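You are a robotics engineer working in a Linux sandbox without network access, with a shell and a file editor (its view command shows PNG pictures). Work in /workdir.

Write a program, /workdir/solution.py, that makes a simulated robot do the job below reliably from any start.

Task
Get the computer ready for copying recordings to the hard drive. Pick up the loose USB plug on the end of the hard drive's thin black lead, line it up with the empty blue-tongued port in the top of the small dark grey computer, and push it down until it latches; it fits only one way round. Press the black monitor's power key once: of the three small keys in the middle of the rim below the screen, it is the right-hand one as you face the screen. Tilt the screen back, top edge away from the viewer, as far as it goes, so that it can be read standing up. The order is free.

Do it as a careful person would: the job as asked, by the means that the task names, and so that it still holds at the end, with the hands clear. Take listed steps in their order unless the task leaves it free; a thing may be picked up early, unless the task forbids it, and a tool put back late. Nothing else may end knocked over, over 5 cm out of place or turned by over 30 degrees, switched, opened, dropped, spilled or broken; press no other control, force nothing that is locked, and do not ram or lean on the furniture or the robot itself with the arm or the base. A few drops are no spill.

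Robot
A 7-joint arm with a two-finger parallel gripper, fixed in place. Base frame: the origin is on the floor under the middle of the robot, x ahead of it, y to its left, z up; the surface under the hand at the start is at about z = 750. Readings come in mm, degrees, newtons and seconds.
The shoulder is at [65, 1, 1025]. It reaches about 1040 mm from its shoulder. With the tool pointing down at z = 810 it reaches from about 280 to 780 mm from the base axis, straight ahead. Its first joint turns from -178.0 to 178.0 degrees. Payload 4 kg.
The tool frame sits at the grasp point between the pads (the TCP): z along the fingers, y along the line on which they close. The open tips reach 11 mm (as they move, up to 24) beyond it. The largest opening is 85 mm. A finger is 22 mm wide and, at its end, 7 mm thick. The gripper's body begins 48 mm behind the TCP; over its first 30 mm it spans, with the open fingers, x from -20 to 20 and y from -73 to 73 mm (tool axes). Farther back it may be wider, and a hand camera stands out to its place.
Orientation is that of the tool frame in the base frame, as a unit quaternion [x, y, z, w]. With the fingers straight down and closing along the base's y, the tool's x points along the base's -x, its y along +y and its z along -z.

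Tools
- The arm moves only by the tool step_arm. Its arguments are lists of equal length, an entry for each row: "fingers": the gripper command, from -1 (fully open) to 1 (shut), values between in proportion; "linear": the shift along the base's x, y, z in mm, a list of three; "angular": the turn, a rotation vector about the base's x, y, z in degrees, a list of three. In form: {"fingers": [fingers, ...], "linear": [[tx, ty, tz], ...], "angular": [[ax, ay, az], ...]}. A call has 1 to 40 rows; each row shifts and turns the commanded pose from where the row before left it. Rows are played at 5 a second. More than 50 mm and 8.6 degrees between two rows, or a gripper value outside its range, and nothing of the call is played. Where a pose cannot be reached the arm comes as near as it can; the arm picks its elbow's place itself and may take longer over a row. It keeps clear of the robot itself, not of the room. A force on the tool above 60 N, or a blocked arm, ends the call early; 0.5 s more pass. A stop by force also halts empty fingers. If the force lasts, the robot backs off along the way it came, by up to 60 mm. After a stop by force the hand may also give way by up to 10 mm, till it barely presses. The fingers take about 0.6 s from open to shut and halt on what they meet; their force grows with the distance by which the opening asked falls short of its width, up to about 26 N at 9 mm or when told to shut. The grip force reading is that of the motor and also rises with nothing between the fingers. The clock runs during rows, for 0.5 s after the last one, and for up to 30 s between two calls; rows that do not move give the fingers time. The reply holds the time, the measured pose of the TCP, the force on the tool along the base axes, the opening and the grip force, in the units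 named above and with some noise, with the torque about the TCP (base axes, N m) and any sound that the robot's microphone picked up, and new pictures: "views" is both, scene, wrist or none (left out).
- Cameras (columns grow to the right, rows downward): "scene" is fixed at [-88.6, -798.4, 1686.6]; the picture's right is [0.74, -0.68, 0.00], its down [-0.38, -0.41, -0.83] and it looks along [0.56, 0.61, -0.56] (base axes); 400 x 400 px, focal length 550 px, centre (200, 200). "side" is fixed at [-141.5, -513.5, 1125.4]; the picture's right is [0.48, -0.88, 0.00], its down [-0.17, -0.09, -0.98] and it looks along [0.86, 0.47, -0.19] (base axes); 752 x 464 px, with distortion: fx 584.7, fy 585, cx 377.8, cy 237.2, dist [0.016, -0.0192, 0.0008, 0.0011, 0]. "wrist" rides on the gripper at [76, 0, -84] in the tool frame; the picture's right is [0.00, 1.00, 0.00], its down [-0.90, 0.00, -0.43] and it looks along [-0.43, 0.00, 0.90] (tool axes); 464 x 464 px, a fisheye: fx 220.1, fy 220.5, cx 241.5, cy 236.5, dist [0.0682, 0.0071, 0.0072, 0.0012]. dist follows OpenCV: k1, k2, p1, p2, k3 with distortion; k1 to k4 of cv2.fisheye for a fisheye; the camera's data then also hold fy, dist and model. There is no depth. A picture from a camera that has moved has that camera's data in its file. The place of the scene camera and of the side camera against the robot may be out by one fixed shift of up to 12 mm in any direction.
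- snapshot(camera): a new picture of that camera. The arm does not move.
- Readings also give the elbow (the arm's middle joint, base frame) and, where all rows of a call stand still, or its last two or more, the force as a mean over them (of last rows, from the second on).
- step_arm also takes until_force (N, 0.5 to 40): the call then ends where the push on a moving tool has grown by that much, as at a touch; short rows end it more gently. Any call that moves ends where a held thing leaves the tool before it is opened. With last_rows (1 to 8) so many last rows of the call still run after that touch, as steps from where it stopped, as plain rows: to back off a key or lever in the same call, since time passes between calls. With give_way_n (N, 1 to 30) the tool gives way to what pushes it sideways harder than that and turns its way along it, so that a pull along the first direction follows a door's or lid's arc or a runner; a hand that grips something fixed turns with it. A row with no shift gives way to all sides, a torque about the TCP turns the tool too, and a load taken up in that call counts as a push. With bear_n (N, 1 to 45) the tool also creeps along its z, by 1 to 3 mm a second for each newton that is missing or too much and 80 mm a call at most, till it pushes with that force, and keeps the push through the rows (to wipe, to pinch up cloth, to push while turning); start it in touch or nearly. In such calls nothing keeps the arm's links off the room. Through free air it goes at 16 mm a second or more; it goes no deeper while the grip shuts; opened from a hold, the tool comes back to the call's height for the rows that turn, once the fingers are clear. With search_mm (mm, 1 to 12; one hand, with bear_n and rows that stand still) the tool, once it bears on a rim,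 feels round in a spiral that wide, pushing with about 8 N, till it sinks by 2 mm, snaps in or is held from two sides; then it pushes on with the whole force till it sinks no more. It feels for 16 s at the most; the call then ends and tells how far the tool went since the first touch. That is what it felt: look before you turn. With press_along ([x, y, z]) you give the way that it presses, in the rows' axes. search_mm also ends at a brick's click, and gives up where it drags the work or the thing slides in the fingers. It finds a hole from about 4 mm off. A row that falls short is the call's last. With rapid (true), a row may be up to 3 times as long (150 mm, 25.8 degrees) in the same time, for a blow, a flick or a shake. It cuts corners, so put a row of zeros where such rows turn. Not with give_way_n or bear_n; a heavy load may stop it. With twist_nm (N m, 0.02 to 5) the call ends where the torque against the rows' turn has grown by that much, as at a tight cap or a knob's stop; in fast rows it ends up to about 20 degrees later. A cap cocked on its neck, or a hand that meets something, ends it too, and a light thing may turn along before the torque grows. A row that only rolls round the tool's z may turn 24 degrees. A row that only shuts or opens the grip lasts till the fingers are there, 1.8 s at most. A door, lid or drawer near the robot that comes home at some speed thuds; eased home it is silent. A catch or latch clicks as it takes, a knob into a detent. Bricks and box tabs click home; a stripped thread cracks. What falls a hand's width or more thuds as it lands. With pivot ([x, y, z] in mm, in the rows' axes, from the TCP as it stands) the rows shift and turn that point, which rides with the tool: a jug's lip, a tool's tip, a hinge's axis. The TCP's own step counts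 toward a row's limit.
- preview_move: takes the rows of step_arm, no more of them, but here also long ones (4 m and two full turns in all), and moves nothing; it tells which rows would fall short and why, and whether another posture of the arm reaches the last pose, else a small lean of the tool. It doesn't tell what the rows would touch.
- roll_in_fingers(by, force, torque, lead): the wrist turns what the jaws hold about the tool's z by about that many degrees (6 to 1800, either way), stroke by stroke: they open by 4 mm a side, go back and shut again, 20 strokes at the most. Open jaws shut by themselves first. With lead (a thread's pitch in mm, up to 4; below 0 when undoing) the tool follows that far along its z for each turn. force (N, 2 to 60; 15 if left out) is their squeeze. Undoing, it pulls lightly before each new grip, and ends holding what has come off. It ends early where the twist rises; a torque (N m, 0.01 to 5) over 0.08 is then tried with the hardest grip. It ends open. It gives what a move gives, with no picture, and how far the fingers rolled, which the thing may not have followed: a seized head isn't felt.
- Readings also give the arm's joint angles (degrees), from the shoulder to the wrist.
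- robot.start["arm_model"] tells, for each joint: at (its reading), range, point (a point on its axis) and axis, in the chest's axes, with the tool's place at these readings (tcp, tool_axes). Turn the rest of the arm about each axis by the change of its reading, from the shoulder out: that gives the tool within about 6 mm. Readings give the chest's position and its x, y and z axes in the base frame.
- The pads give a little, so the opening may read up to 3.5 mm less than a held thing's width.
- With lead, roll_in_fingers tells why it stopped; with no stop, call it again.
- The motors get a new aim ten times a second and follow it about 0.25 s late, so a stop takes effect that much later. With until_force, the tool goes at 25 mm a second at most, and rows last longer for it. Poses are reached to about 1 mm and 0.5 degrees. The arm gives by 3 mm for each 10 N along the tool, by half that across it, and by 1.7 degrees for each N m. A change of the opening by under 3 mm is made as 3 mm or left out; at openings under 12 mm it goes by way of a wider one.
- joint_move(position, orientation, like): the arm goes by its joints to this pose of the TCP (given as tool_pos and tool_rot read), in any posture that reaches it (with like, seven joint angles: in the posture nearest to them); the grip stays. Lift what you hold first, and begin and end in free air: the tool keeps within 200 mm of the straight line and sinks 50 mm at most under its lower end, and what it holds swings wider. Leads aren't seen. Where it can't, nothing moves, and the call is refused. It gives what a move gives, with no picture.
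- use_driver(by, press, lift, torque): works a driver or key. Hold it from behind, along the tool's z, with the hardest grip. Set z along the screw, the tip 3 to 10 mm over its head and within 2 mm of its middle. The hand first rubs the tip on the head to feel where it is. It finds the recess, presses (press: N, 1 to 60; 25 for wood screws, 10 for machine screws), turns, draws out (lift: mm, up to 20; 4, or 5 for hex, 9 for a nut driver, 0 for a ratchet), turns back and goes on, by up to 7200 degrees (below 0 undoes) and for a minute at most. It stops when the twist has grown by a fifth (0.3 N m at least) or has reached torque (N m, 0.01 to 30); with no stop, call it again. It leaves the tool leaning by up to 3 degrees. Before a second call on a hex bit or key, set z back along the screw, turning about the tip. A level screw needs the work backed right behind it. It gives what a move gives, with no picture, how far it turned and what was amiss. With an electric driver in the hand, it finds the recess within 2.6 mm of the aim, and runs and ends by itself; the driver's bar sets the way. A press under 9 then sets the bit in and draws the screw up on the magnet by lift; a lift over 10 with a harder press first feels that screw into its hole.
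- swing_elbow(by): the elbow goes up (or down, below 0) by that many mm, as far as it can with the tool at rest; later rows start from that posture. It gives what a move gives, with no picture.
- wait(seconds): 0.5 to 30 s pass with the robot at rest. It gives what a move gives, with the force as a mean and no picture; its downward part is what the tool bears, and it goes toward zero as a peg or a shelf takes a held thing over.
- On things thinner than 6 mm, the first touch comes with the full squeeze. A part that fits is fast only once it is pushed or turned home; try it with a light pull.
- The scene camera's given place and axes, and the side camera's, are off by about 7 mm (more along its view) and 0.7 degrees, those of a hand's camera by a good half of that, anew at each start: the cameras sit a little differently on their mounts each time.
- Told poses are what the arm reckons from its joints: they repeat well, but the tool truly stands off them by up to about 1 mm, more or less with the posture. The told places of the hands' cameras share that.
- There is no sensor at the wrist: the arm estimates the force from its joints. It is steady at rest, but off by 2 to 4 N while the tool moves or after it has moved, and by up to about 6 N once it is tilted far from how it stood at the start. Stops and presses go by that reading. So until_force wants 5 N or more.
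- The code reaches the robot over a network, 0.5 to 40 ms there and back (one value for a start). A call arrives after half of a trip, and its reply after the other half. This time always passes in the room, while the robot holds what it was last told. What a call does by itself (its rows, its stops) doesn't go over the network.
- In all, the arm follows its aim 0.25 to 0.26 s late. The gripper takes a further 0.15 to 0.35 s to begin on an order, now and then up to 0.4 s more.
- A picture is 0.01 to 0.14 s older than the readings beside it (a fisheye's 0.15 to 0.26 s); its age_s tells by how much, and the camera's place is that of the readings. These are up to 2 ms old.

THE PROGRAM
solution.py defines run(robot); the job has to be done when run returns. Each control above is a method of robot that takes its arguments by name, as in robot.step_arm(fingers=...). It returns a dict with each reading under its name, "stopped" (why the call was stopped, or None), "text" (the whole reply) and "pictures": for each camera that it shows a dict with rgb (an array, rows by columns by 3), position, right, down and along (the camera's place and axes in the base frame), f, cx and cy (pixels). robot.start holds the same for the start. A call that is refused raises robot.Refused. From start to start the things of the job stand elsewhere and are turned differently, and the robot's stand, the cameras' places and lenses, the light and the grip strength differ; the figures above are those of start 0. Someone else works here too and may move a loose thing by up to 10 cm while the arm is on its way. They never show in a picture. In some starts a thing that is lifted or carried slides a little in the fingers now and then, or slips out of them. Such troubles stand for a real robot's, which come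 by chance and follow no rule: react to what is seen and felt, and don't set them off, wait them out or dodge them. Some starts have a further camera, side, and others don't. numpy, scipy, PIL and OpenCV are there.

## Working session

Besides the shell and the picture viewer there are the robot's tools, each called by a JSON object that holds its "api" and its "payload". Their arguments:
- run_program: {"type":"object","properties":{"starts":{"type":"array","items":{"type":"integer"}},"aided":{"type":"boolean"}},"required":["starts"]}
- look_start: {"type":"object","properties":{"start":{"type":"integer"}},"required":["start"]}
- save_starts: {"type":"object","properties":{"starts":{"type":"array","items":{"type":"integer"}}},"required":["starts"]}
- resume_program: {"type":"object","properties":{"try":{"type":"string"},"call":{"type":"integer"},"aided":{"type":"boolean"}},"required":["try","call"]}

Start 0 reads:
time: 0.0
tool_pos: [376.1, -25.2, 1185.0]
tool_rot: [0.001, 1.0, 0.001, 0.001]
contact_force: [0.0, 0.0, 0.0]
ft_torque: [0.0, 0.0, 0.0]
opening: 85.2
finger_force: 0.0
joint angles: [105.3, -27.9, 68.9, 81.8, 27.1, 106.9, 149.5]
elbow: [119.8, -182.1, 1399.1]
chest position: [0.1, 0.1, 1025.0]
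chest axes: [[1.0, -0.0002, 0.0], [0.0002, 1.0, 0.0], [0.0, 0.0, 1.0]]
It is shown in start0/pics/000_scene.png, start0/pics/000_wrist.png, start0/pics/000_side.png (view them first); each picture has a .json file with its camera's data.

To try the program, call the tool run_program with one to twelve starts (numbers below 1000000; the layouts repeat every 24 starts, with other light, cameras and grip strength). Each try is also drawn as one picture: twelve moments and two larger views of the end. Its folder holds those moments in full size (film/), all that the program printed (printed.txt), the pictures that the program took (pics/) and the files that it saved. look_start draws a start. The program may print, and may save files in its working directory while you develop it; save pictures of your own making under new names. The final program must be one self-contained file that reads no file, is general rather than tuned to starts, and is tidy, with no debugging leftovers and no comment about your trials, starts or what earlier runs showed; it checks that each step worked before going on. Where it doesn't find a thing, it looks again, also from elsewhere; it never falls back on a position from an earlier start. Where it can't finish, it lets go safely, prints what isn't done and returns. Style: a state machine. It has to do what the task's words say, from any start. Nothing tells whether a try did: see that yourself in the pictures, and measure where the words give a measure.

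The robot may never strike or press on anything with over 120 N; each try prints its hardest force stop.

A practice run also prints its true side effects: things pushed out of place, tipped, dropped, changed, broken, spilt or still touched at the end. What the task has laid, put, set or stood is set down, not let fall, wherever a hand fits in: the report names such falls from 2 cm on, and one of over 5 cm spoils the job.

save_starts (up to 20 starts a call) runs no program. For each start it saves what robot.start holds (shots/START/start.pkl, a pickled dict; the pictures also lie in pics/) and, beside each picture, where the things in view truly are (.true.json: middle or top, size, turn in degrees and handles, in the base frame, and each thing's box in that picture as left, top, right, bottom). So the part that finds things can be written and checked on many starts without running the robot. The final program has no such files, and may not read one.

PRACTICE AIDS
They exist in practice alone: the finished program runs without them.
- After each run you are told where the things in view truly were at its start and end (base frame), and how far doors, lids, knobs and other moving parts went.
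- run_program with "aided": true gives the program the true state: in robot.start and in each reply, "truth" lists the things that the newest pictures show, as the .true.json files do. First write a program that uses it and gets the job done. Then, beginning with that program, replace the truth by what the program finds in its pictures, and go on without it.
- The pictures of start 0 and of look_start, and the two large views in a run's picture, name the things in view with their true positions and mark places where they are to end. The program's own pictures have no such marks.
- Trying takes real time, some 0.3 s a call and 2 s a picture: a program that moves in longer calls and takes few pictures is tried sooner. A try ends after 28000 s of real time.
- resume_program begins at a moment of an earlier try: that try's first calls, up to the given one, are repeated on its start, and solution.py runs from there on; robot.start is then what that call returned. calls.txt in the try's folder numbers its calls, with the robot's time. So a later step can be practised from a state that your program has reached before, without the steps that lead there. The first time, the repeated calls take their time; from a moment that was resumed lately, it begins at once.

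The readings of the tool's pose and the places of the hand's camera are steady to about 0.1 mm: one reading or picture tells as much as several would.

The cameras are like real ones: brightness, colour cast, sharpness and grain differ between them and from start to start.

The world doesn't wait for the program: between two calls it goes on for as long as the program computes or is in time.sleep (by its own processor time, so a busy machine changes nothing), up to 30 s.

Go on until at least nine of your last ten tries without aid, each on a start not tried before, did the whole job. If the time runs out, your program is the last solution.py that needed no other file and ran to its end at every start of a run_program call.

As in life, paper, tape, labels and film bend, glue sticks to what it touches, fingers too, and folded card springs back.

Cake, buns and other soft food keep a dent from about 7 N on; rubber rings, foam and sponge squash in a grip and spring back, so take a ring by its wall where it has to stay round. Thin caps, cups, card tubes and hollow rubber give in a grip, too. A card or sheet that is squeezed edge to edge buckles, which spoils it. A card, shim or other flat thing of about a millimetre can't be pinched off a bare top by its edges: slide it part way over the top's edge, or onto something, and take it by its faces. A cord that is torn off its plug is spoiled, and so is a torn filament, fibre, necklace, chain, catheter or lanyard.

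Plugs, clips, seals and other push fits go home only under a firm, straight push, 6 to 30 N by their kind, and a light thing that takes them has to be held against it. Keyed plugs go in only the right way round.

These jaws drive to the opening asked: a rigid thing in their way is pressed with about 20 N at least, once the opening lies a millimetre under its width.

```bash
cd /workdir; ls -laR . | head -50; cat start0/pics/*.json; nproc; free -g; python3 -c "import cv2, numpy, scipy; print(cv2.__version__, numpy.__version__, scipy.__version__)"; pip list 2>/dev/null
```

```text
.:
total 16
drwxr-xr-x  4 agent agent 4096 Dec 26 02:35 .
drwxr-xr-x 22 root  root  4096 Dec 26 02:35 ..
drwxr-xr-x  2 agent agent 4096 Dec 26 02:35 pics
drwxr-xr-x  3 agent agent 4096 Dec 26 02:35 start0

./pics:
total 8
drwxr-xr-x 2 agent agent 4096 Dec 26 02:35 .
drwxr-xr-x 4 agent agent 4096 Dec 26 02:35 ..

./start0:
total 12
drwxr-xr-x 3 agent agent 4096 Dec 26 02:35 .
drwxr-xr-x 4 agent agent 4096 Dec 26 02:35 ..
drwxr-xr-x 2 agent agent 4096 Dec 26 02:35 pics

./start0/pics:
total 1016
drwxr-xr-x 2 agent agent   4096 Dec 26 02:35 .
drwxr-xr-x 3 agent agent   4096 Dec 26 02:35 ..
-rw-r--r-- 1 agent agent    196 Jan  1  1970 000_scene.json
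-rw-r--r-- 1 agent agent 255768 Jan  1  1970 000_scene.png
-rw-r--r-- 1 agent agent    275 Jan  1  1970 000_side.json
-rw-r--r-- 1 agent agent 474581 Jan  1  1970 000_side.png
-rw-r--r-- 1 agent agent    263 Jan  1  1970 000_wrist.json
-rw-r--r-- 1 agent agent 284109 Jan  1  1970 000_wrist.png
{"position": [-88.6, -798.4, 1686.6], "right": [0.7362, -0.6768, 0.0], "down": [-0.3772, -0.4104, -0.8302], "along": [0.5619, 0.6112, -0.5574], "f": 549.5, "cx": 200.0, "cy": 200.0, "age_s": 0.13}{"position": [-141.5, -513.5, 1125.4], "right": [0.4794, -0.8776, 0.0], "down": [-0.1696, -0.0926, -0.9812], "along": [0.8611, 0.4704, -0.1932], "f": 584.7, "cx": 377.8, "cy": 237.2, "fy": 585.0, "dist": [0.016, -0.0192, 0.0008, 0.0011, 0], "model": "radial", "age_s": 0.114}{"position": [298.7, -25.8, 1268.3], "right": [0.002, 1.0, 0.003], "down": [0.9023, -0.003, 0.431], "along": [0.431, 0.0018, -0.9023], "f": 220.1, "cx": 241.5, "cy": 236.5, "fy": 220.5, "dist": [0.0682, 0.0071, 0.0072, 0.0012], "model": "fisheye", "age_s": 0.226}2
               total        used        free      shared  buff/cache   available
Mem:               3           0           3           0           0           3
Swap:              0           0           0
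4.12.0 2.3.5 1.16.1
```

View /workdir/start0/pics/000_scene.png

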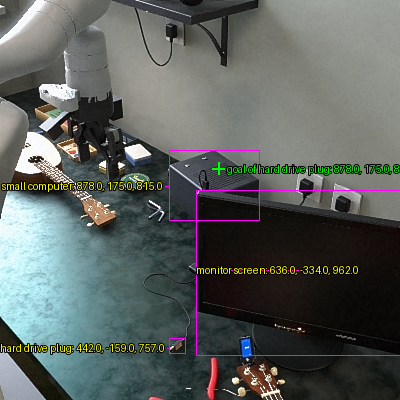

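View /workdir/start0/pics/000_wrist.png

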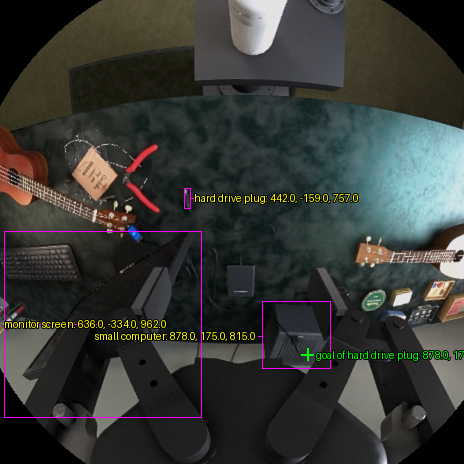

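View /workdir/start0/pics/000_side.png

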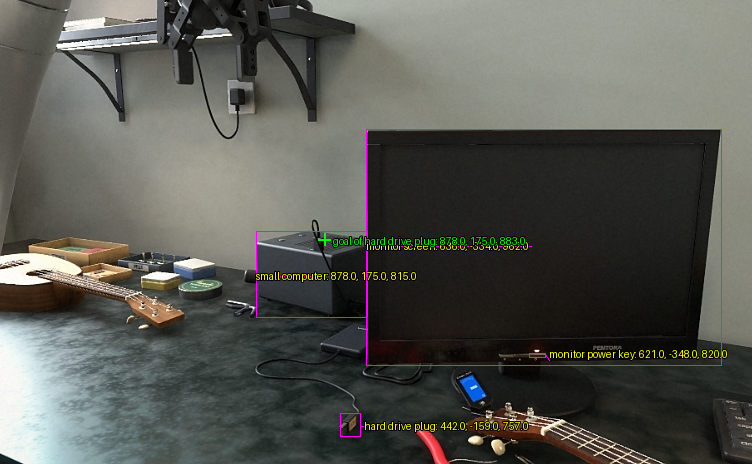

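{"api": "save_starts", "payload": {"starts": [0,1,2,3,4,5,6,7,8,9,10,11,12,13,14,15,16,17,18,19]}}

```text
shots/0: start.pkl, pics/000_scene.true.json, pics/000_wrist.true.json, pics/000_side.true.json
shots/1: start.pkl, pics/000_scene.true.json, pics/000_wrist.true.json, pics/000_side.true.json
shots/2: start.pkl, pics/000_scene.true.json, pics/000_wrist.true.json, pics/000_side.true.json
shots/3: start.pkl, pics/000_scene.true.json, pics/000_wrist.true.json, pics/000_side.true.json
shots/4: start.pkl, pics/000_scene.true.json, pics/000_wrist.true.json, pics/000_side.true.json
shots/5: start.pkl, pics/000_scene.true.json, pics/000_wrist.true.json, pics/000_side.true.json
shots/6: start.pkl, pics/000_scene.true.json, pics/000_wrist.true.json, pics/000_side.true.json
shots/7: start.pkl, pics/000_scene.true.json, pics/000_wrist.true.json, pics/000_side.true.json
shots/8: start.pkl, pics/000_scene.true.json, pics/000_wrist.true.json, pics/000_side.true.json
shots/9: start.pkl, pics/000_scene.true.json, pics/000_wrist.true.json, pics/000_side.true.json
shots/10: start.pkl, pics/000_scene.true.json, pics/000_wrist.true.json, pics/000_side.true.json
shots/11: start.pkl, pics/000_scene.true.json, pics/000_wrist.true.json, pics/000_side.true.json
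shots/12: start.pkl, pics/000_scene.true.json, pics/000_wrist.true.json, pics/000_side.true.json
shots/13: start.pkl, pics/000_scene.true.json, pics/000_wrist.true.json, pics/000_side.true.json
shots/14: start.pkl, pics/000_scene.true.json, pics/000_wrist.true.json, pics/000_side.true.json
shots/15: start.pkl, pics/000_scene.true.json, pics/000_wrist.true.json, pics/000_side.true.json
shots/16: start.pkl, pics/000_scene.true.json, pics/000_wrist.true.json, pics/000_side.true.json
shots/17: start.pkl, pics/000_scene.true.json, pics/000_wrist.true.json, pics/000_side.true.json
shots/18: start.pkl, pics/000_scene.true.json, pics/000_wrist.true.json, pics/000_side.true.json
shots/19: start.pkl, pics/000_scene.true.json, pics/000_wrist.true.json, pics/000_side.true.json
```

{"api": "save_starts", "payload": {"starts": [20,21,22,23]}}

```text
shots/20: start.pkl, pics/000_scene.true.json, pics/000_wrist.true.json, pics/000_side.true.json
shots/21: start.pkl, pics/000_scene.true.json, pics/000_wrist.true.json, pics/000_side.true.json
shots/22: start.pkl, pics/000_scene.true.json, pics/000_wrist.true.json, pics/000_side.true.json
shots/23: start.pkl, pics/000_scene.true.json, pics/000_wrist.true.json, pics/000_side.true.json
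```

```bash
cd /workdir; ls shots/0 shots/0/pics; cat shots/0/pics/*.true.json; python3 -c "
import pickle
d=pickle.load(open('shots/0/start.pkl','rb'))
for k,v in d.items():
    if k=='pictures':
        for c,p in v.items(): print(c,{a:(b if a!='rgb' else b.shape) for a,b in p.items()})
    else: print(k,v)
"
```

```text
shots/0:
pics
start.pkl

shots/0/pics:
000_scene.json
000_scene.png
000_scene.true.json
000_side.json
000_side.png
000_side.true.json
000_wrist.json
000_wrist.png
000_wrist.true.json
{"time_s": 0.0, "things": [{"name": "hard drive plug", "centre": [442.0, -159.0, 757.0], "size": [15.0, 8.0, 46.0], "yaw": 33.0, "tilt": 90, "foot_top_z": [750.0, 765.0], "box": [169, 338, 185, 353]}, {"name": "small computer", "centre": [878.0, 175.0, 815.0], "size": [170.0, 220.0, 130.0], "yaw": 172.0, "tilt": 0, "foot_top_z": [750.0, 880.0], "box": [169, 150, 259, 220]}, {"name": "monitor power key", "centre": [621.0, -348.0, 820.0], "moves": "slides", "axis": [0.86, 0.51, 0.0], "now": -0.0, "shut_open": [0.0, 1.0]}, {"name": "monitor screen", "centre": [636.0, -334.0, 962.0], "moves": "turns", "axis": [0.51, -0.86, 0.0], "pivot": [660.0, -320.0, 920.0], "now": 0.0, "shut_open": [-15.0, 4.0], "box": [196, 190, 400, 355]}]}{"time_s": 0.0, "things": [{"name": "hard drive plug", "centre": [442.0, -159.0, 757.0], "size": [15.0, 8.0, 46.0], "yaw": 33.0, "tilt": 90, "foot_top_z": [750.0, 765.0], "box": [340, 413, 360, 436]}, {"name": "small computer", "centre": [878.0, 175.0, 815.0], "size": [170.0, 220.0, 130.0], "yaw": 172.0, "tilt": 0, "foot_top_z": [750.0, 880.0], "box": [256, 231, 367, 317]}, {"name": "monitor power key", "centre": [621.0, -348.0, 820.0], "moves": "slides", "axis": [0.86, 0.51, 0.0], "now": -0.0, "shut_open": [0.0, 1.0], "box": [529, 353, 545, 357]}, {"name":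 "monitor screen", "centre": [636.0, -334.0, 962.0], "moves": "turns", "axis": [0.51, -0.86, 0.0], "pivot": [660.0, -320.0, 920.0], "now": 0.0, "shut_open": [-15.0, 4.0], "box": [366, 129, 721, 365]}]}{"time_s": 0.0, "things": [{"name": "hard drive plug", "centre": [442.0, -159.0, 757.0], "size": [15.0, 8.0, 46.0], "yaw": 33.0, "tilt": 90, "foot_top_z": [750.0, 765.0], "box": [184, 188, 190, 208]}, {"name": "small computer", "centre": [878.0, 175.0, 815.0], "size": [170.0, 220.0, 130.0], "yaw": 172.0, "tilt": 0, "foot_top_z": [750.0, 880.0], "box": [262, 301, 330, 368]}, {"name": "monitor power key", "centre": [621.0, -348.0, 820.0], "moves": "slides", "axis": [0.86, 0.51, 0.0], "now": -0.0, "shut_open": [0.0, 1.0]}, {"name": "monitor screen", "centre": [636.0, -334.0, 962.0], "moves": "turns", "axis": [0.51, -0.86, 0.0], "pivot": [660.0, -320.0, 920.0], "now": 0.0, "shut_open": [-15.0, 4.0], "box": [4, 231, 201, 417]}]}stopped None
text time: 0.0
tool_pos: [376.1, -25.2, 1185.0]
tool_rot: [0.001, 1.0, 0.001, 0.001]
contact_force: [0.0, 0.0, 0.0]
ft_torque: [0.0, 0.0, 0.0]
opening: 85.2
finger_force: 0.0
joint angles: [105.3, -27.9, 68.9, 81.8, 27.1, 106.9, 149.5]
elbow: [119.8, -182.1, 1399.1]
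chest position: [0.1, 0.1, 1025.0]
chest axes: [[1.0, -0.0002, 0.0], [0.0002, 1.0, 0.0], [0.0, 0.0, 1.0]]
time 0.0
tool_pos [376.1, -25.2, 1185.0]
tool_rot [0.001, 1.0, 0.001, 0.001]
contact_force [0.0, 0.0, 0.0]
ft_torque [0.0, 0.0, 0.0]
opening 85.2
finger_force 0.0
joint angles [105.3, -27.9, 68.9, 81.8, 27.1, 106.9, 149.5]
elbow [119.8, -182.1, 1399.1]
chest position [0.1, 0.1, 1025.0]
chest axes [[1.0, -0.0002, 0.0], [0.0002, 1.0, 0.0], [0.0, 0.0, 1.0]]
scene {'position': array([ -88.6, -798.4, 1686.6]), 'right': array([ 0.7362, -0.6768,  0.    ]), 'down': array([-0.3772, -0.4104, -0.8302]), 'along': array([ 0.5619,  0.6112, -0.5574]), 'f': 549.5, 'cx': 200.0, 'cy': 200.0, 'age_s': 0.13, 'rgb': (400, 400, 3)}
wrist {'position': array([ 298.7,  -25.8, 1268.3]), 'right': array([0.002, 1.   , 0.003]), 'down': array([ 0.9023, -0.003 ,  0.431 ]), 'along': array([ 0.431 ,  0.0018, -0.9023]), 'f': 220.1, 'cx': 241.5, 'cy': 236.5, 'fy': 220.5, 'dist': array([0.0682, 0.0071, 0.0072, 0.0012]), 'model': 'fisheye', 'age_s': 0.226, 'rgb': (464, 464, 3)}
side {'position': array([-141.5, -513.5, 1125.4]), 'right': array([ 0.4794, -0.8776,  0.    ]), 'down': array([-0.1696, -0.0926, -0.9812]), 'along': array([ 0.8611,  0.4704, -0.1932]), 'f': 584.7, 'cx': 377.8, 'cy': 237.2, 'fy': 585.0, 'dist': array([ 0.016 , -0.0192,  0.0008,  0.0011,  0.    ]), 'model': 'radial', 'age_s': 0.114, 'rgb': (464, 752, 3)}
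arm_model {'at': [105.33, -27.92, 68.9, 81.77, 27.13, 106.91, 149.55], 'range': [[-175.0, 175.0], [-126.0, 126.0], [-175.0, 175.0], [2.0, 145.0], [-175.0, 175.0], [-117.0, 117.0], [-175.0, 175.0]], 'point': [[60.0, 0.0, -128.4], [65.2, 1.4, 0.0], [97.4, -91.9, 185.9], [119.8, -182.4, 374.6], [288.2, -77.3, 438.5], [375.5, -25.9, 469.6], [375.7, -25.4, 302.1]], 'axis': [[0.0, 0.0, 1.0], [-0.9644, -0.2645, 0.0], [-0.1238, 0.4516, -0.8836], [-0.5651, 0.6998, 0.4368], [-0.825, -0.4831, -0.2933], [-0.5056, 0.8628, 0.0011], [-0.0016, -0.0022, 1.0]], 'slides': [False, False, False, False, False, False, False], 'tcp': [375.9, -25.1, 160.1], 'tool_axes': [[-1.0, 0.0015, -0.0016], [0.0014, 1.0, 0.0022], [0.0016, 0.0022, -1.0]]}
```

```bash
cd /workdir; mkdir -p dev view; cat > dev/summ.py <<'E'
import pickle, json, numpy as np, glob
for s in range(24):
    d=pickle.load(open(f'shots/{s}/start.pkl','rb'))
    th={}
    for f in glob.glob(f'shots/{s}/pics/*.true.json'):
        for t in json.load(open(f))['things']: th[t['name']]=t
    p=th.get('hard drive plug',{});c=th.get('small computer',{});k=th.get('monitor power key',{});m=th.get('monitor screen',{})
    print(s,list(d['pictures']),d['tool_pos'],d['chest position'],'\n   plug',p.get('centre'),p.get('yaw'),p.get('tilt'),p.get('size'),p.get('foot_top_z'),'comp',c.get('centre'),c.get('yaw'),c.get('size'),'\n   key',k.get('centre'),k.get('axis'),'mon',m.get('centre'),m.get('pivot'),m.get('now'),m.get('shut_open'), [n for n in th if n not in('hard drive plug','small computer','monitor power key','monitor screen')])
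    print('   scene',d['pictures']['scene']['position'],d['pictures']['scene']['f'],'side',d['pictures']['side']['position'], 'wrist',d['pictures']['wrist']['position'],d['pictures']['wrist']['f'],d['pictures']['wrist']['rgb'].shape)
E
python3 dev/summ.py
cat > dev/mont.py <<'E'
import sys, cv2, numpy as np
def mont(ims, cols, out, scale=1.0, labels=None):
    ims=[cv2.resize(i,None,fx=scale,fy=scale,interpolation=cv2.INTER_CUBIC if scale>1 else cv2.INTER_AREA) for i in ims]
    h=max(i.shape[0] for i in ims); w=max(i.shape[1] for i in ims)
    rows=(len(ims)+cols-1)//cols
    M=np.zeros((rows*h,cols*w,3),np.uint8)
    for k,i in enumerate(ims):
        if i.ndim==2: i=cv2.cvtColor(i,cv2.COLOR_GRAY2BGR)
        i=i.copy()
        if labels: cv2.putText(i,str(labels[k]),(3,14),0,0.5,(0,255,255),1)
        M[k//cols*h:k//cols*h+i.shape[0],k%cols*w:k%cols*w+i.shape[1]]=i
    cv2.imwrite(out,M)
def gamma(im,g=0.6):
    return (255*(im/255.)**g).astype(np.uint8)
if __name__=='__main__':
    for cam in ['scene','wrist','side']:
        for j in range(2):
            ss=range(12*j,12*j+12)
            mont([cv2.imread(f'shots/{s}/pics/000_{cam}.png') for s in ss],4 if cam!='side' else 3,f'view/{cam}{j}.png',1.0 if cam!='side' else 0.8,list(ss))
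E
python3 dev/mont.py
```

```text
0 ['scene', 'wrist', 'side'] [376.1, -25.2, 1185.0] [0.1, 0.1, 1025.0] 
   plug [442.0, -159.0, 757.0] 33.0 90 [15.0, 8.0, 46.0] [750.0, 765.0] comp [878.0, 175.0, 815.0] 172.0 [170.0, 220.0, 130.0] 
   key [621.0, -348.0, 820.0] [0.86, 0.51, 0.0] mon [636.0, -334.0, 962.0] [660.0, -320.0, 920.0] 0.0 [-15.0, 4.0] []
   scene [ -88.6 -798.4 1686.6] 549.5 side [-141.5 -513.5 1125.4] wrist [ 298.7  -25.8 1268.3] 220.1 (464, 464, 3)
1 ['scene', 'wrist', 'side'] [162.9, -339.0, 1131.0] [-0.1, 0.0, 1024.7] 
   plug [442.0, -159.0, 757.0] 33.0 90 [15.0, 8.0, 46.0] [750.0, 765.0] comp [895.0, 124.0, 815.0] -179.0 [170.0, 220.0, 130.0] 
   key None None mon [636.0, -334.0, 962.0] [660.0, -320.0, 920.0] 0.0 [-15.0, 4.0] ['long white string offcut', 'torn plain string sleeve', 'felt pick', 'side cutting pliers', 'medium old black string', 'peach-dot string sleeve', 'opened string packet', 'long old black string', 'mahogany ukulele g string', 'mahogany ukulele c string']
   scene [  51.1 -611.5 1555.9] 483.3 side [-761.2 -981.6 1488.6] wrist [  86.7 -338.6 1215.8] 220.1 (464, 464, 3)
2 ['scene', 'wrist', 'side'] [447.0, 107.6, 1134.1] [0.1, -0.0, 1024.7] 
   plug [442.0, -159.0, 757.0] 33.0 90 [15.0, 8.0, 46.0] [750.0, 765.0] comp [887.0, 132.0, 815.0] -98.0 [170.0, 220.0, 130.0] 
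   key [621.0, -348.0, 820.0] [0.86, 0.51, 0.0] mon [636.0, -334.0, 962.0] [660.0, -320.0, 920.0] 0.0 [-15.0, 4.0] ['hard drive lead', 'spruce ukulele e string tuning peg']
   scene [-180.  -822.4 2201.9] 549.5 side [-786.9 -800.  1416.6] wrist [ 369.3  108.1 1218.2] 220.1 (464, 464, 3)
3 ['scene', 'wrist', 'side'] [366.7, 86.2, 1142.7] [0.0, -0.2, 1024.9] 
   plug [442.0, -159.0, 757.0] 33.0 90 [15.0, 8.0, 46.0] [750.0, 765.0] comp [881.0, 111.0, 815.0] -98.0 [170.0, 220.0, 130.0] 
   key [621.0, -348.0, 820.0] [0.86, 0.51, 0.0] mon [636.0, -334.0, 962.0] [660.0, -320.0, 920.0] 0.0 [-15.0, 4.0] ['hard drive lead']
   scene [ 145.4 -408.  1653.1] 415.9 side [ -643.9 -1010.8  1466.3] wrist [ 290.6   86.8 1227.3] 220.1 (464, 464, 3)
4 ['scene', 'wrist', 'side'] [507.3, 201.9, 1110.5] [0.0, 0.1, 1024.7] 
   plug [442.0, -159.0, 757.0] 33.0 90 [15.0, 8.0, 46.0] [750.0, 765.0] comp [896.0, 142.0, 815.0] 166.0 [170.0, 220.0, 130.0] 
   key None None mon [636.0, -334.0, 962.0] [660.0, -320.0, 920.0] 0.0 [-15.0, 4.0] ['spruce ukulele e string tuning peg', 'video plug', 'hard drive lead', 'capo lever', 'ukulele capo']
   scene [ 181.3 -547.7 1574. ] 409.1 side [-621.6 -984.1 1512.4] wrist [ 429.8  201.3 1195. ] 220.1 (464, 464, 3)
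5 ['scene', 'wrist', 'side'] [433.2, 154.3, 1170.0] [-0.1, -0.2, 1024.9] 
   plug [442.0, -209.0, 757.0] 33.0 90 [15.0, 8.0, 46.0] [750.0, 765.0] comp [851.0, 60.0, 815.0] 178.0 [170.0, 220.0, 130.0] 
   key None None mon [636.0, -384.0, 962.0] [660.0, -370.0, 920.0] 0.0 [-15.0, 4.0] []
   scene [  16.1 -621.8 1415.6] 403.0 side [ -632.1 -1117.1  1387.5] wrist [ 356.5  153.3 1254.8] 220.1 (464, 464, 3)
6 ['scene', 'wrist', 'side'] [450.0, 92.2, 1115.1] [0.1, -0.0, 1025.0] 
   plug [442.0, -209.0, 757.0] 33.0 90 [15.0, 8.0, 46.0] [750.0, 765.0] comp [901.0, 42.0, 815.0] -174.0 [170.0, 220.0, 130.0] 
   key [621.0, -398.0, 820.0] [0.86, 0.51, 0.0] mon [636.0, -384.0, 962.0] [660.0, -370.0, 920.0] 0.1 [-15.0, 4.0] ['hard drive lead', 'spruce ukulele e string tuning peg', 'spruce ukulele a string tuning peg']
   scene [ 238.  -680.4 1557.1] 418.0 side [-791.  -903.8 1256.3] wrist [ 374.4   92.  1199.7] 220.1 (464, 464, 3)
7 ['scene', 'wrist', 'side'] [184.9, -327.5, 1097.9] [-0.1, -0.0, 1024.8] 
   plug [442.0, -159.0, 757.0] 33.0 90 [15.0, 8.0, 46.0] [750.0, 765.0] comp [850.0, 46.0, 815.0] 180.0 [170.0, 220.0, 130.0] 
   key None None mon [636.0, -334.0, 962.0] [660.0, -320.0, 920.0] 0.0 [-15.0, 4.0] ['torn plain string sleeve', 'side cutting pliers', 'felt pick', 'opened string packet', 'peach-dot string sleeve', 'medium old black string', 'long old black string', 'mahogany ukulele g string', 'mahogany ukulele g string tuning peg', 'mahogany ukulele c string', 'medium white string offcut', 'nail clipper lever', 'thick old black string']
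   scene [  28.2 -667.7 1418. ] 423.4 side [-1270.9  -938.8  1680.8] wrist [ 107.2 -327.7 1182.3] 220.1 (464, 464, 3)
8 ['scene', 'wrist', 'side'] [375.4, 28.1, 1172.1] [0.2, -0.1, 1024.7] 
   plug [442.0, -159.0, 757.0] 33.0 90 [15.0, 8.0, 46.0] [750.0, 765.0] comp [893.0, 99.0, 815.0] -175.0 [170.0, 220.0, 130.0] 
   key None None mon [636.0, -334.0, 962.0] [660.0, -320.0, 920.0] 0.0 [-15.0, 4.0] []
   scene [  15.6 -474.3 1496.5] 430.8 side [-493.9 -796.6 1942.7] wrist [ 297.7   27.6 1256.6] 220.1 (464, 464, 3)
9 ['scene', 'wrist', 'side'] [341.9, -157.7, 1192.6] [0.1, -0.0, 1024.7] 
   plug [442.0, -159.0, 757.0] 33.0 90 [15.0, 8.0, 46.0] [750.0, 765.0] comp [886.0, 126.0, 815.0] -82.0 [170.0, 220.0, 130.0] 
   key None None mon [636.0, -334.0, 962.0] [660.0, -320.0, 920.0] 0.0 [-15.0, 4.0] ['side cutting pliers']
   scene [  25.3 -486.3 1503.1] 428.8 side [-477.2 -818.8 1949.6] wrist [ 264.1 -158.1 1277.4] 220.1 (464, 464, 3)
10 ['scene', 'wrist', 'side'] [409.3, -171.0, 1149.6] [0.1, -0.0, 1024.8] 
   plug [442.0, -159.0, 757.0] 33.0 90 [15.0, 8.0, 46.0] [750.0, 765.0] comp [933.0, 89.0, 815.0] 179.0 [170.0, 220.0, 130.0] 
   key [621.0, -348.0, 820.0] [0.86, 0.51, 0.0] mon [636.0, -334.0, 962.0] [660.0, -320.0, 920.0] 0.0 [-15.0, 4.0] ['tuner display', 'monitor dimmer key', 'pliers handle', 'clip tuner', 'side cutting pliers', 'mahogany ukulele c string tuning peg', 'mahogany ukulele g string tuning peg', 'medium white string offcut', 'monitor brighter key', 'long white string offcut', 'hard drive lead']
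   scene [ 374.7 -734.2 1553. ] 407.5 side [-439.9 -667.2 1268.5] wrist [ 331.8 -170.4 1234.1] 220.1 (464, 464, 3)
11 ['scene', 'wrist', 'side'] [425.8, 174.2, 1122.4] [-0.0, -0.1, 1024.8] 
   plug [442.0, -159.0, 757.0] 33.0 90 [15.0, 8.0, 46.0] [750.0, 765.0] comp [888.0, 133.0, 815.0] -176.0 [170.0, 220.0, 130.0] 
   key [621.0, -348.0, 820.0] [0.86, 0.51, 0.0] mon [636.0, -334.0, 962.0] [660.0, -320.0, 920.0] 0.1 [-15.0, 4.0] ['spruce ukulele e string tuning peg', 'spruce ukulele a string tuning peg', 'hard drive lead']
   scene [-362.9 -987.7 1929.3] 549.5 side [-408.8 -694.9 1312.1] wrist [ 348.5  174.9 1206.8] 220.1 (464, 464, 3)
12 ['scene', 'wrist', 'side'] [0.4, -376.0, 1125.4] [0.0, -0.0, 1025.1] 
   plug [236.0, -460.0, 757.0] -12.0 90 [15.0, 8.0, 46.0] [750.0, 765.0] comp [670.0, -479.0, 815.0] -123.0 [170.0, 220.0, 130.0] 
   key [228.0, -721.0, 820.0] [0.97, -0.25, 0.0] mon [249.0, -721.0, 962.0] [276.0, -728.0, 920.0] 0.0 [-15.0, 4.0] ['side cutting pliers', 'long white string offcut', 'medium white string offcut', 'torn plain string sleeve', 'thin old black string', 'mahogany ukulele g string tuning peg', 'opened string packet', 'pliers handle', 'felt pick', 'string packet flap', 'peach-dot string sleeve']
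   scene [-912.7 -769.1 1881.1] 549.5 side [-775.1 -461.7 1312.8] wrist [ -75.9 -376.8 1209.8] 220.1 (464, 464, 3)
13 ['scene', 'wrist', 'side'] [487.1, 240.5, 1115.1] [0.0, -0.0, 1024.7] 
   plug [442.0, -159.0, 757.0] 33.0 90 [15.0, 8.0, 46.0] [750.0, 765.0] comp [923.0, 131.0, 815.0] -173.0 [170.0, 220.0, 130.0] 
   key [621.0, -348.0, 820.0] [0.86, 0.51, 0.0] mon [636.0, -334.0, 962.0] [660.0, -320.0, 920.0] 0.0 [-15.0, 4.0] ['spruce ukulele e string tuning peg', 'capo lever', 'ukulele capo']
   scene [  30.7 -534.6 1461.4] 411.1 side [-683.7 -985.8 1373.6] wrist [ 409.2  239.7 1199.6] 220.1 (464, 464, 3)
14 ['scene', 'wrist', 'side'] [397.8, -148.2, 1146.9] [-0.0, -0.1, 1024.8] 
   plug [442.0, -209.0, 757.0] 33.0 90 [15.0, 8.0, 46.0] [750.0, 765.0] comp [893.0, 60.0, 815.0] -177.0 [170.0, 220.0, 130.0] 
   key None None mon [636.0, -384.0, 962.0] [660.0, -370.0, 920.0] 0.0 [-15.0, 4.0] ['tuner display', 'hard drive lead', 'side cutting pliers', 'pliers handle', 'clip tuner', 'mahogany ukulele c string tuning peg', 'mahogany ukulele g string tuning peg']
   scene [-181.9 -714.8 1719.6] 549.5 side [ -764.5 -1134.5  2262.2] wrist [ 322.1 -148.9 1229.5] 220.1 (464, 464, 3)
15 ['scene', 'wrist', 'side'] [457.2, -49.5, 1115.5] [-0.1, -0.1, 1025.0] 
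   plug [442.0, -159.0, 757.0] 33.0 90 [15.0, 8.0, 46.0] [750.0, 765.0] comp [892.0, 75.0, 815.0] -100.0 [170.0, 220.0, 130.0] 
   key None None mon [636.0, -334.0, 962.0] [660.0, -320.0, 920.0] 0.0 [-15.0, 4.0] ['hard drive lead', 'tuner display', 'pliers handle', 'external hard drive', 'clip tuner', 'side cutting pliers', 'mahogany ukulele c string tuning peg', 'tuner clip lever']
   scene [  10.1 -493.5 1483.9] 427.5 side [-512.1 -814.2 1916.3] wrist [ 379.6  -50.1 1200.1] 220.1 (464, 464, 3)
16 ['scene', 'wrist', 'side'] [367.6, -79.7, 1196.1] [0.1, -0.1, 1024.9] 
   plug [442.0, -159.0, 757.0] 33.0 90 [15.0, 8.0, 46.0] [750.0, 765.0] comp [896.0, 78.0, 815.0] -103.0 [170.0, 220.0, 130.0] 
   key [621.0, -348.0, 820.0] [0.86, 0.51, 0.0] mon [636.0, -334.0, 962.0] [660.0, -320.0, 920.0] 0.0 [-15.0, 4.0] []
   scene [  32.2 -484.3 1512.6] 428.6 side [-781.3 -848.4 1346. ] wrist [ 289.6  -79.6 1280.7] 220.1 (464, 464, 3)
17 ['scene', 'wrist', 'side'] [452.6, -82.7, 1098.3] [-0.2, -0.0, 1024.8] 
   plug [442.0, -159.0, 757.0] 33.0 90 [15.0, 8.0, 46.0] [750.0, 765.0] comp [898.0, 94.0, 815.0] -74.0 [170.0, 220.0, 130.0] 
   key None None mon [636.0, -334.0, 962.0] [660.0, -320.0, 920.0] 0.0 [-15.0, 4.0] ['hard drive lead', 'tuner display', 'pliers handle', 'clip tuner', 'side cutting pliers', 'mahogany ukulele c string tuning peg', 'tuner clip lever', 'mahogany ukulele g string tuning peg', 'external hard drive', 'monitor', 'mahogany ukulele e string tuning peg', 'mahogany ukulele a string tuning peg']
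   scene [ -34.5 -426.9 1464.9] 449.2 side [-697.3 -851.6 1571.1] wrist [ 376.5  -81.9 1182.9] 220.1 (464, 464, 3)
18 ['scene', 'wrist', 'side'] [362.2, 100.5, 1190.8] [-0.2, 0.0, 1024.8] 
   plug [442.0, 41.0, 757.0] 33.0 90 [15.0, 8.0, 46.0] [750.0, 765.0] comp [810.0, 333.0, 815.0] -92.0 [170.0, 220.0, 130.0] 
   key [621.0, -148.0, 820.0] [0.86, 0.51, 0.0] mon [636.0, -134.0, 962.0] [660.0, -120.0, 920.0] 0.0 [-15.0, 4.0] []
   scene [ 239.5 -359.  1622.8] 422.5 side [-234.1 -779.3 1167.3] wrist [ 286.    99.9 1275.4] 220.1 (464, 464, 3)
19 ['scene', 'wrist', 'side'] [373.9, -43.1, 1187.7] [0.0, 0.0, 1024.7] 
   plug [442.0, -159.0, 757.0] 33.0 90 [15.0, 8.0, 46.0] [750.0, 765.0] comp [917.0, 131.0, 815.0] 172.0 [170.0, 220.0, 130.0] 
   key None None mon [636.0, -334.0, 962.0] [660.0, -320.0, 920.0] 0.0 [-15.0, 4.0] []
   scene [ -60.9 -887.  1621. ] 549.5 side [-714.5 -831.2 1551.4] wrist [ 297.8  -42.8 1272.2] 220.1 (464, 464, 3)
20 ['scene', 'wrist', 'side'] [235.4, -293.2, 1189.8] [-0.1, 0.1, 1024.6] 
   plug [442.0, -159.0, 757.0] 33.0 90 [15.0, 8.0, 46.0] [750.0, 765.0] comp [916.0, 160.0, 815.0] -165.0 [170.0, 220.0, 130.0] 
   key None None mon [636.0, -334.0, 962.0] [660.0, -320.0, 920.0] 0.0 [-15.0, 4.0] ['side cutting pliers']
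   scene [  -9.9 -969.8 1620.8] 549.5 side [ -454.  -1609.6  2071.8] wrist [ 159.1 -293.9 1274.2] 220.1 (464, 464, 3)
21 ['scene', 'wrist', 'side'] [487.9, 144.3, 1129.3] [0.0, 0.0, 1024.8] 
   plug [442.0, -209.0, 757.0] 33.0 90 [15.0, 8.0, 46.0] [750.0, 765.0] comp [905.0, 158.0, 815.0] -95.0 [170.0, 220.0, 130.0] 
   key None None mon [636.0, -384.0, 962.0] [660.0, -370.0, 920.0] 0.0 [-15.0, 4.0] ['spruce ukulele e string tuning peg', 'hard drive lead']
   scene [-276.6 -663.8 1648. ] 549.5 side [ -951.1 -1465.8  1529. ] wrist [ 413.   144.1 1208.7] 220.1 (464, 464, 3)
22 ['scene', 'wrist', 'side'] [455.3, 49.9, 1121.6] [0.2, 0.1, 1024.8] 
   plug [442.0, -159.0, 757.0] 33.0 90 [15.0, 8.0, 46.0] [750.0, 765.0] comp [775.0, 121.0, 815.0] -88.0 [170.0, 220.0, 130.0] 
   key [621.0, -348.0, 820.0] [0.86, 0.51, 0.0] mon [636.0, -334.0, 962.0] [660.0, -320.0, 920.0] 0.0 [-15.0, 4.0] ['hard drive lead', 'external hard drive', 'video plug']
   scene [-347.8 -894.4 2019.2] 549.5 side [-368.  -753.5 1346.8] wrist [ 379.2   49.8 1206.2] 220.1 (464, 464, 3)
23 ['scene', 'wrist', 'side'] [64.5, -371.1, 1103.5] [0.0, -0.1, 1024.7] 
   plug [200.0, -495.0, 757.0] -12.0 90 [15.0, 8.0, 46.0] [750.0, 765.0] comp [688.0, -568.0, 815.0] -141.0 [170.0, 220.0, 130.0] 
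   key [193.0, -756.0, 820.0] [0.97, -0.25, 0.0] mon [214.0, -757.0, 962.0] [241.0, -764.0, 920.0] 0.0 [-15.0, 4.0] ['side cutting pliers', 'long white string offcut', 'pliers handle', 'tuner power button', 'mahogany ukulele g string tuning peg', 'tuner display', 'mahogany ukulele c string tuning peg', 'torn plain string sleeve', 'string packet flap', 'clip tuner', 'opened string packet', 'nail clipper lever']
   scene [-1001.8  -587.9  1845.3] 549.5 side [-473.6 -532.1 1206.6] wrist [ -13.1 -371.3 1188. ] 220.1 (464, 464, 3)
```

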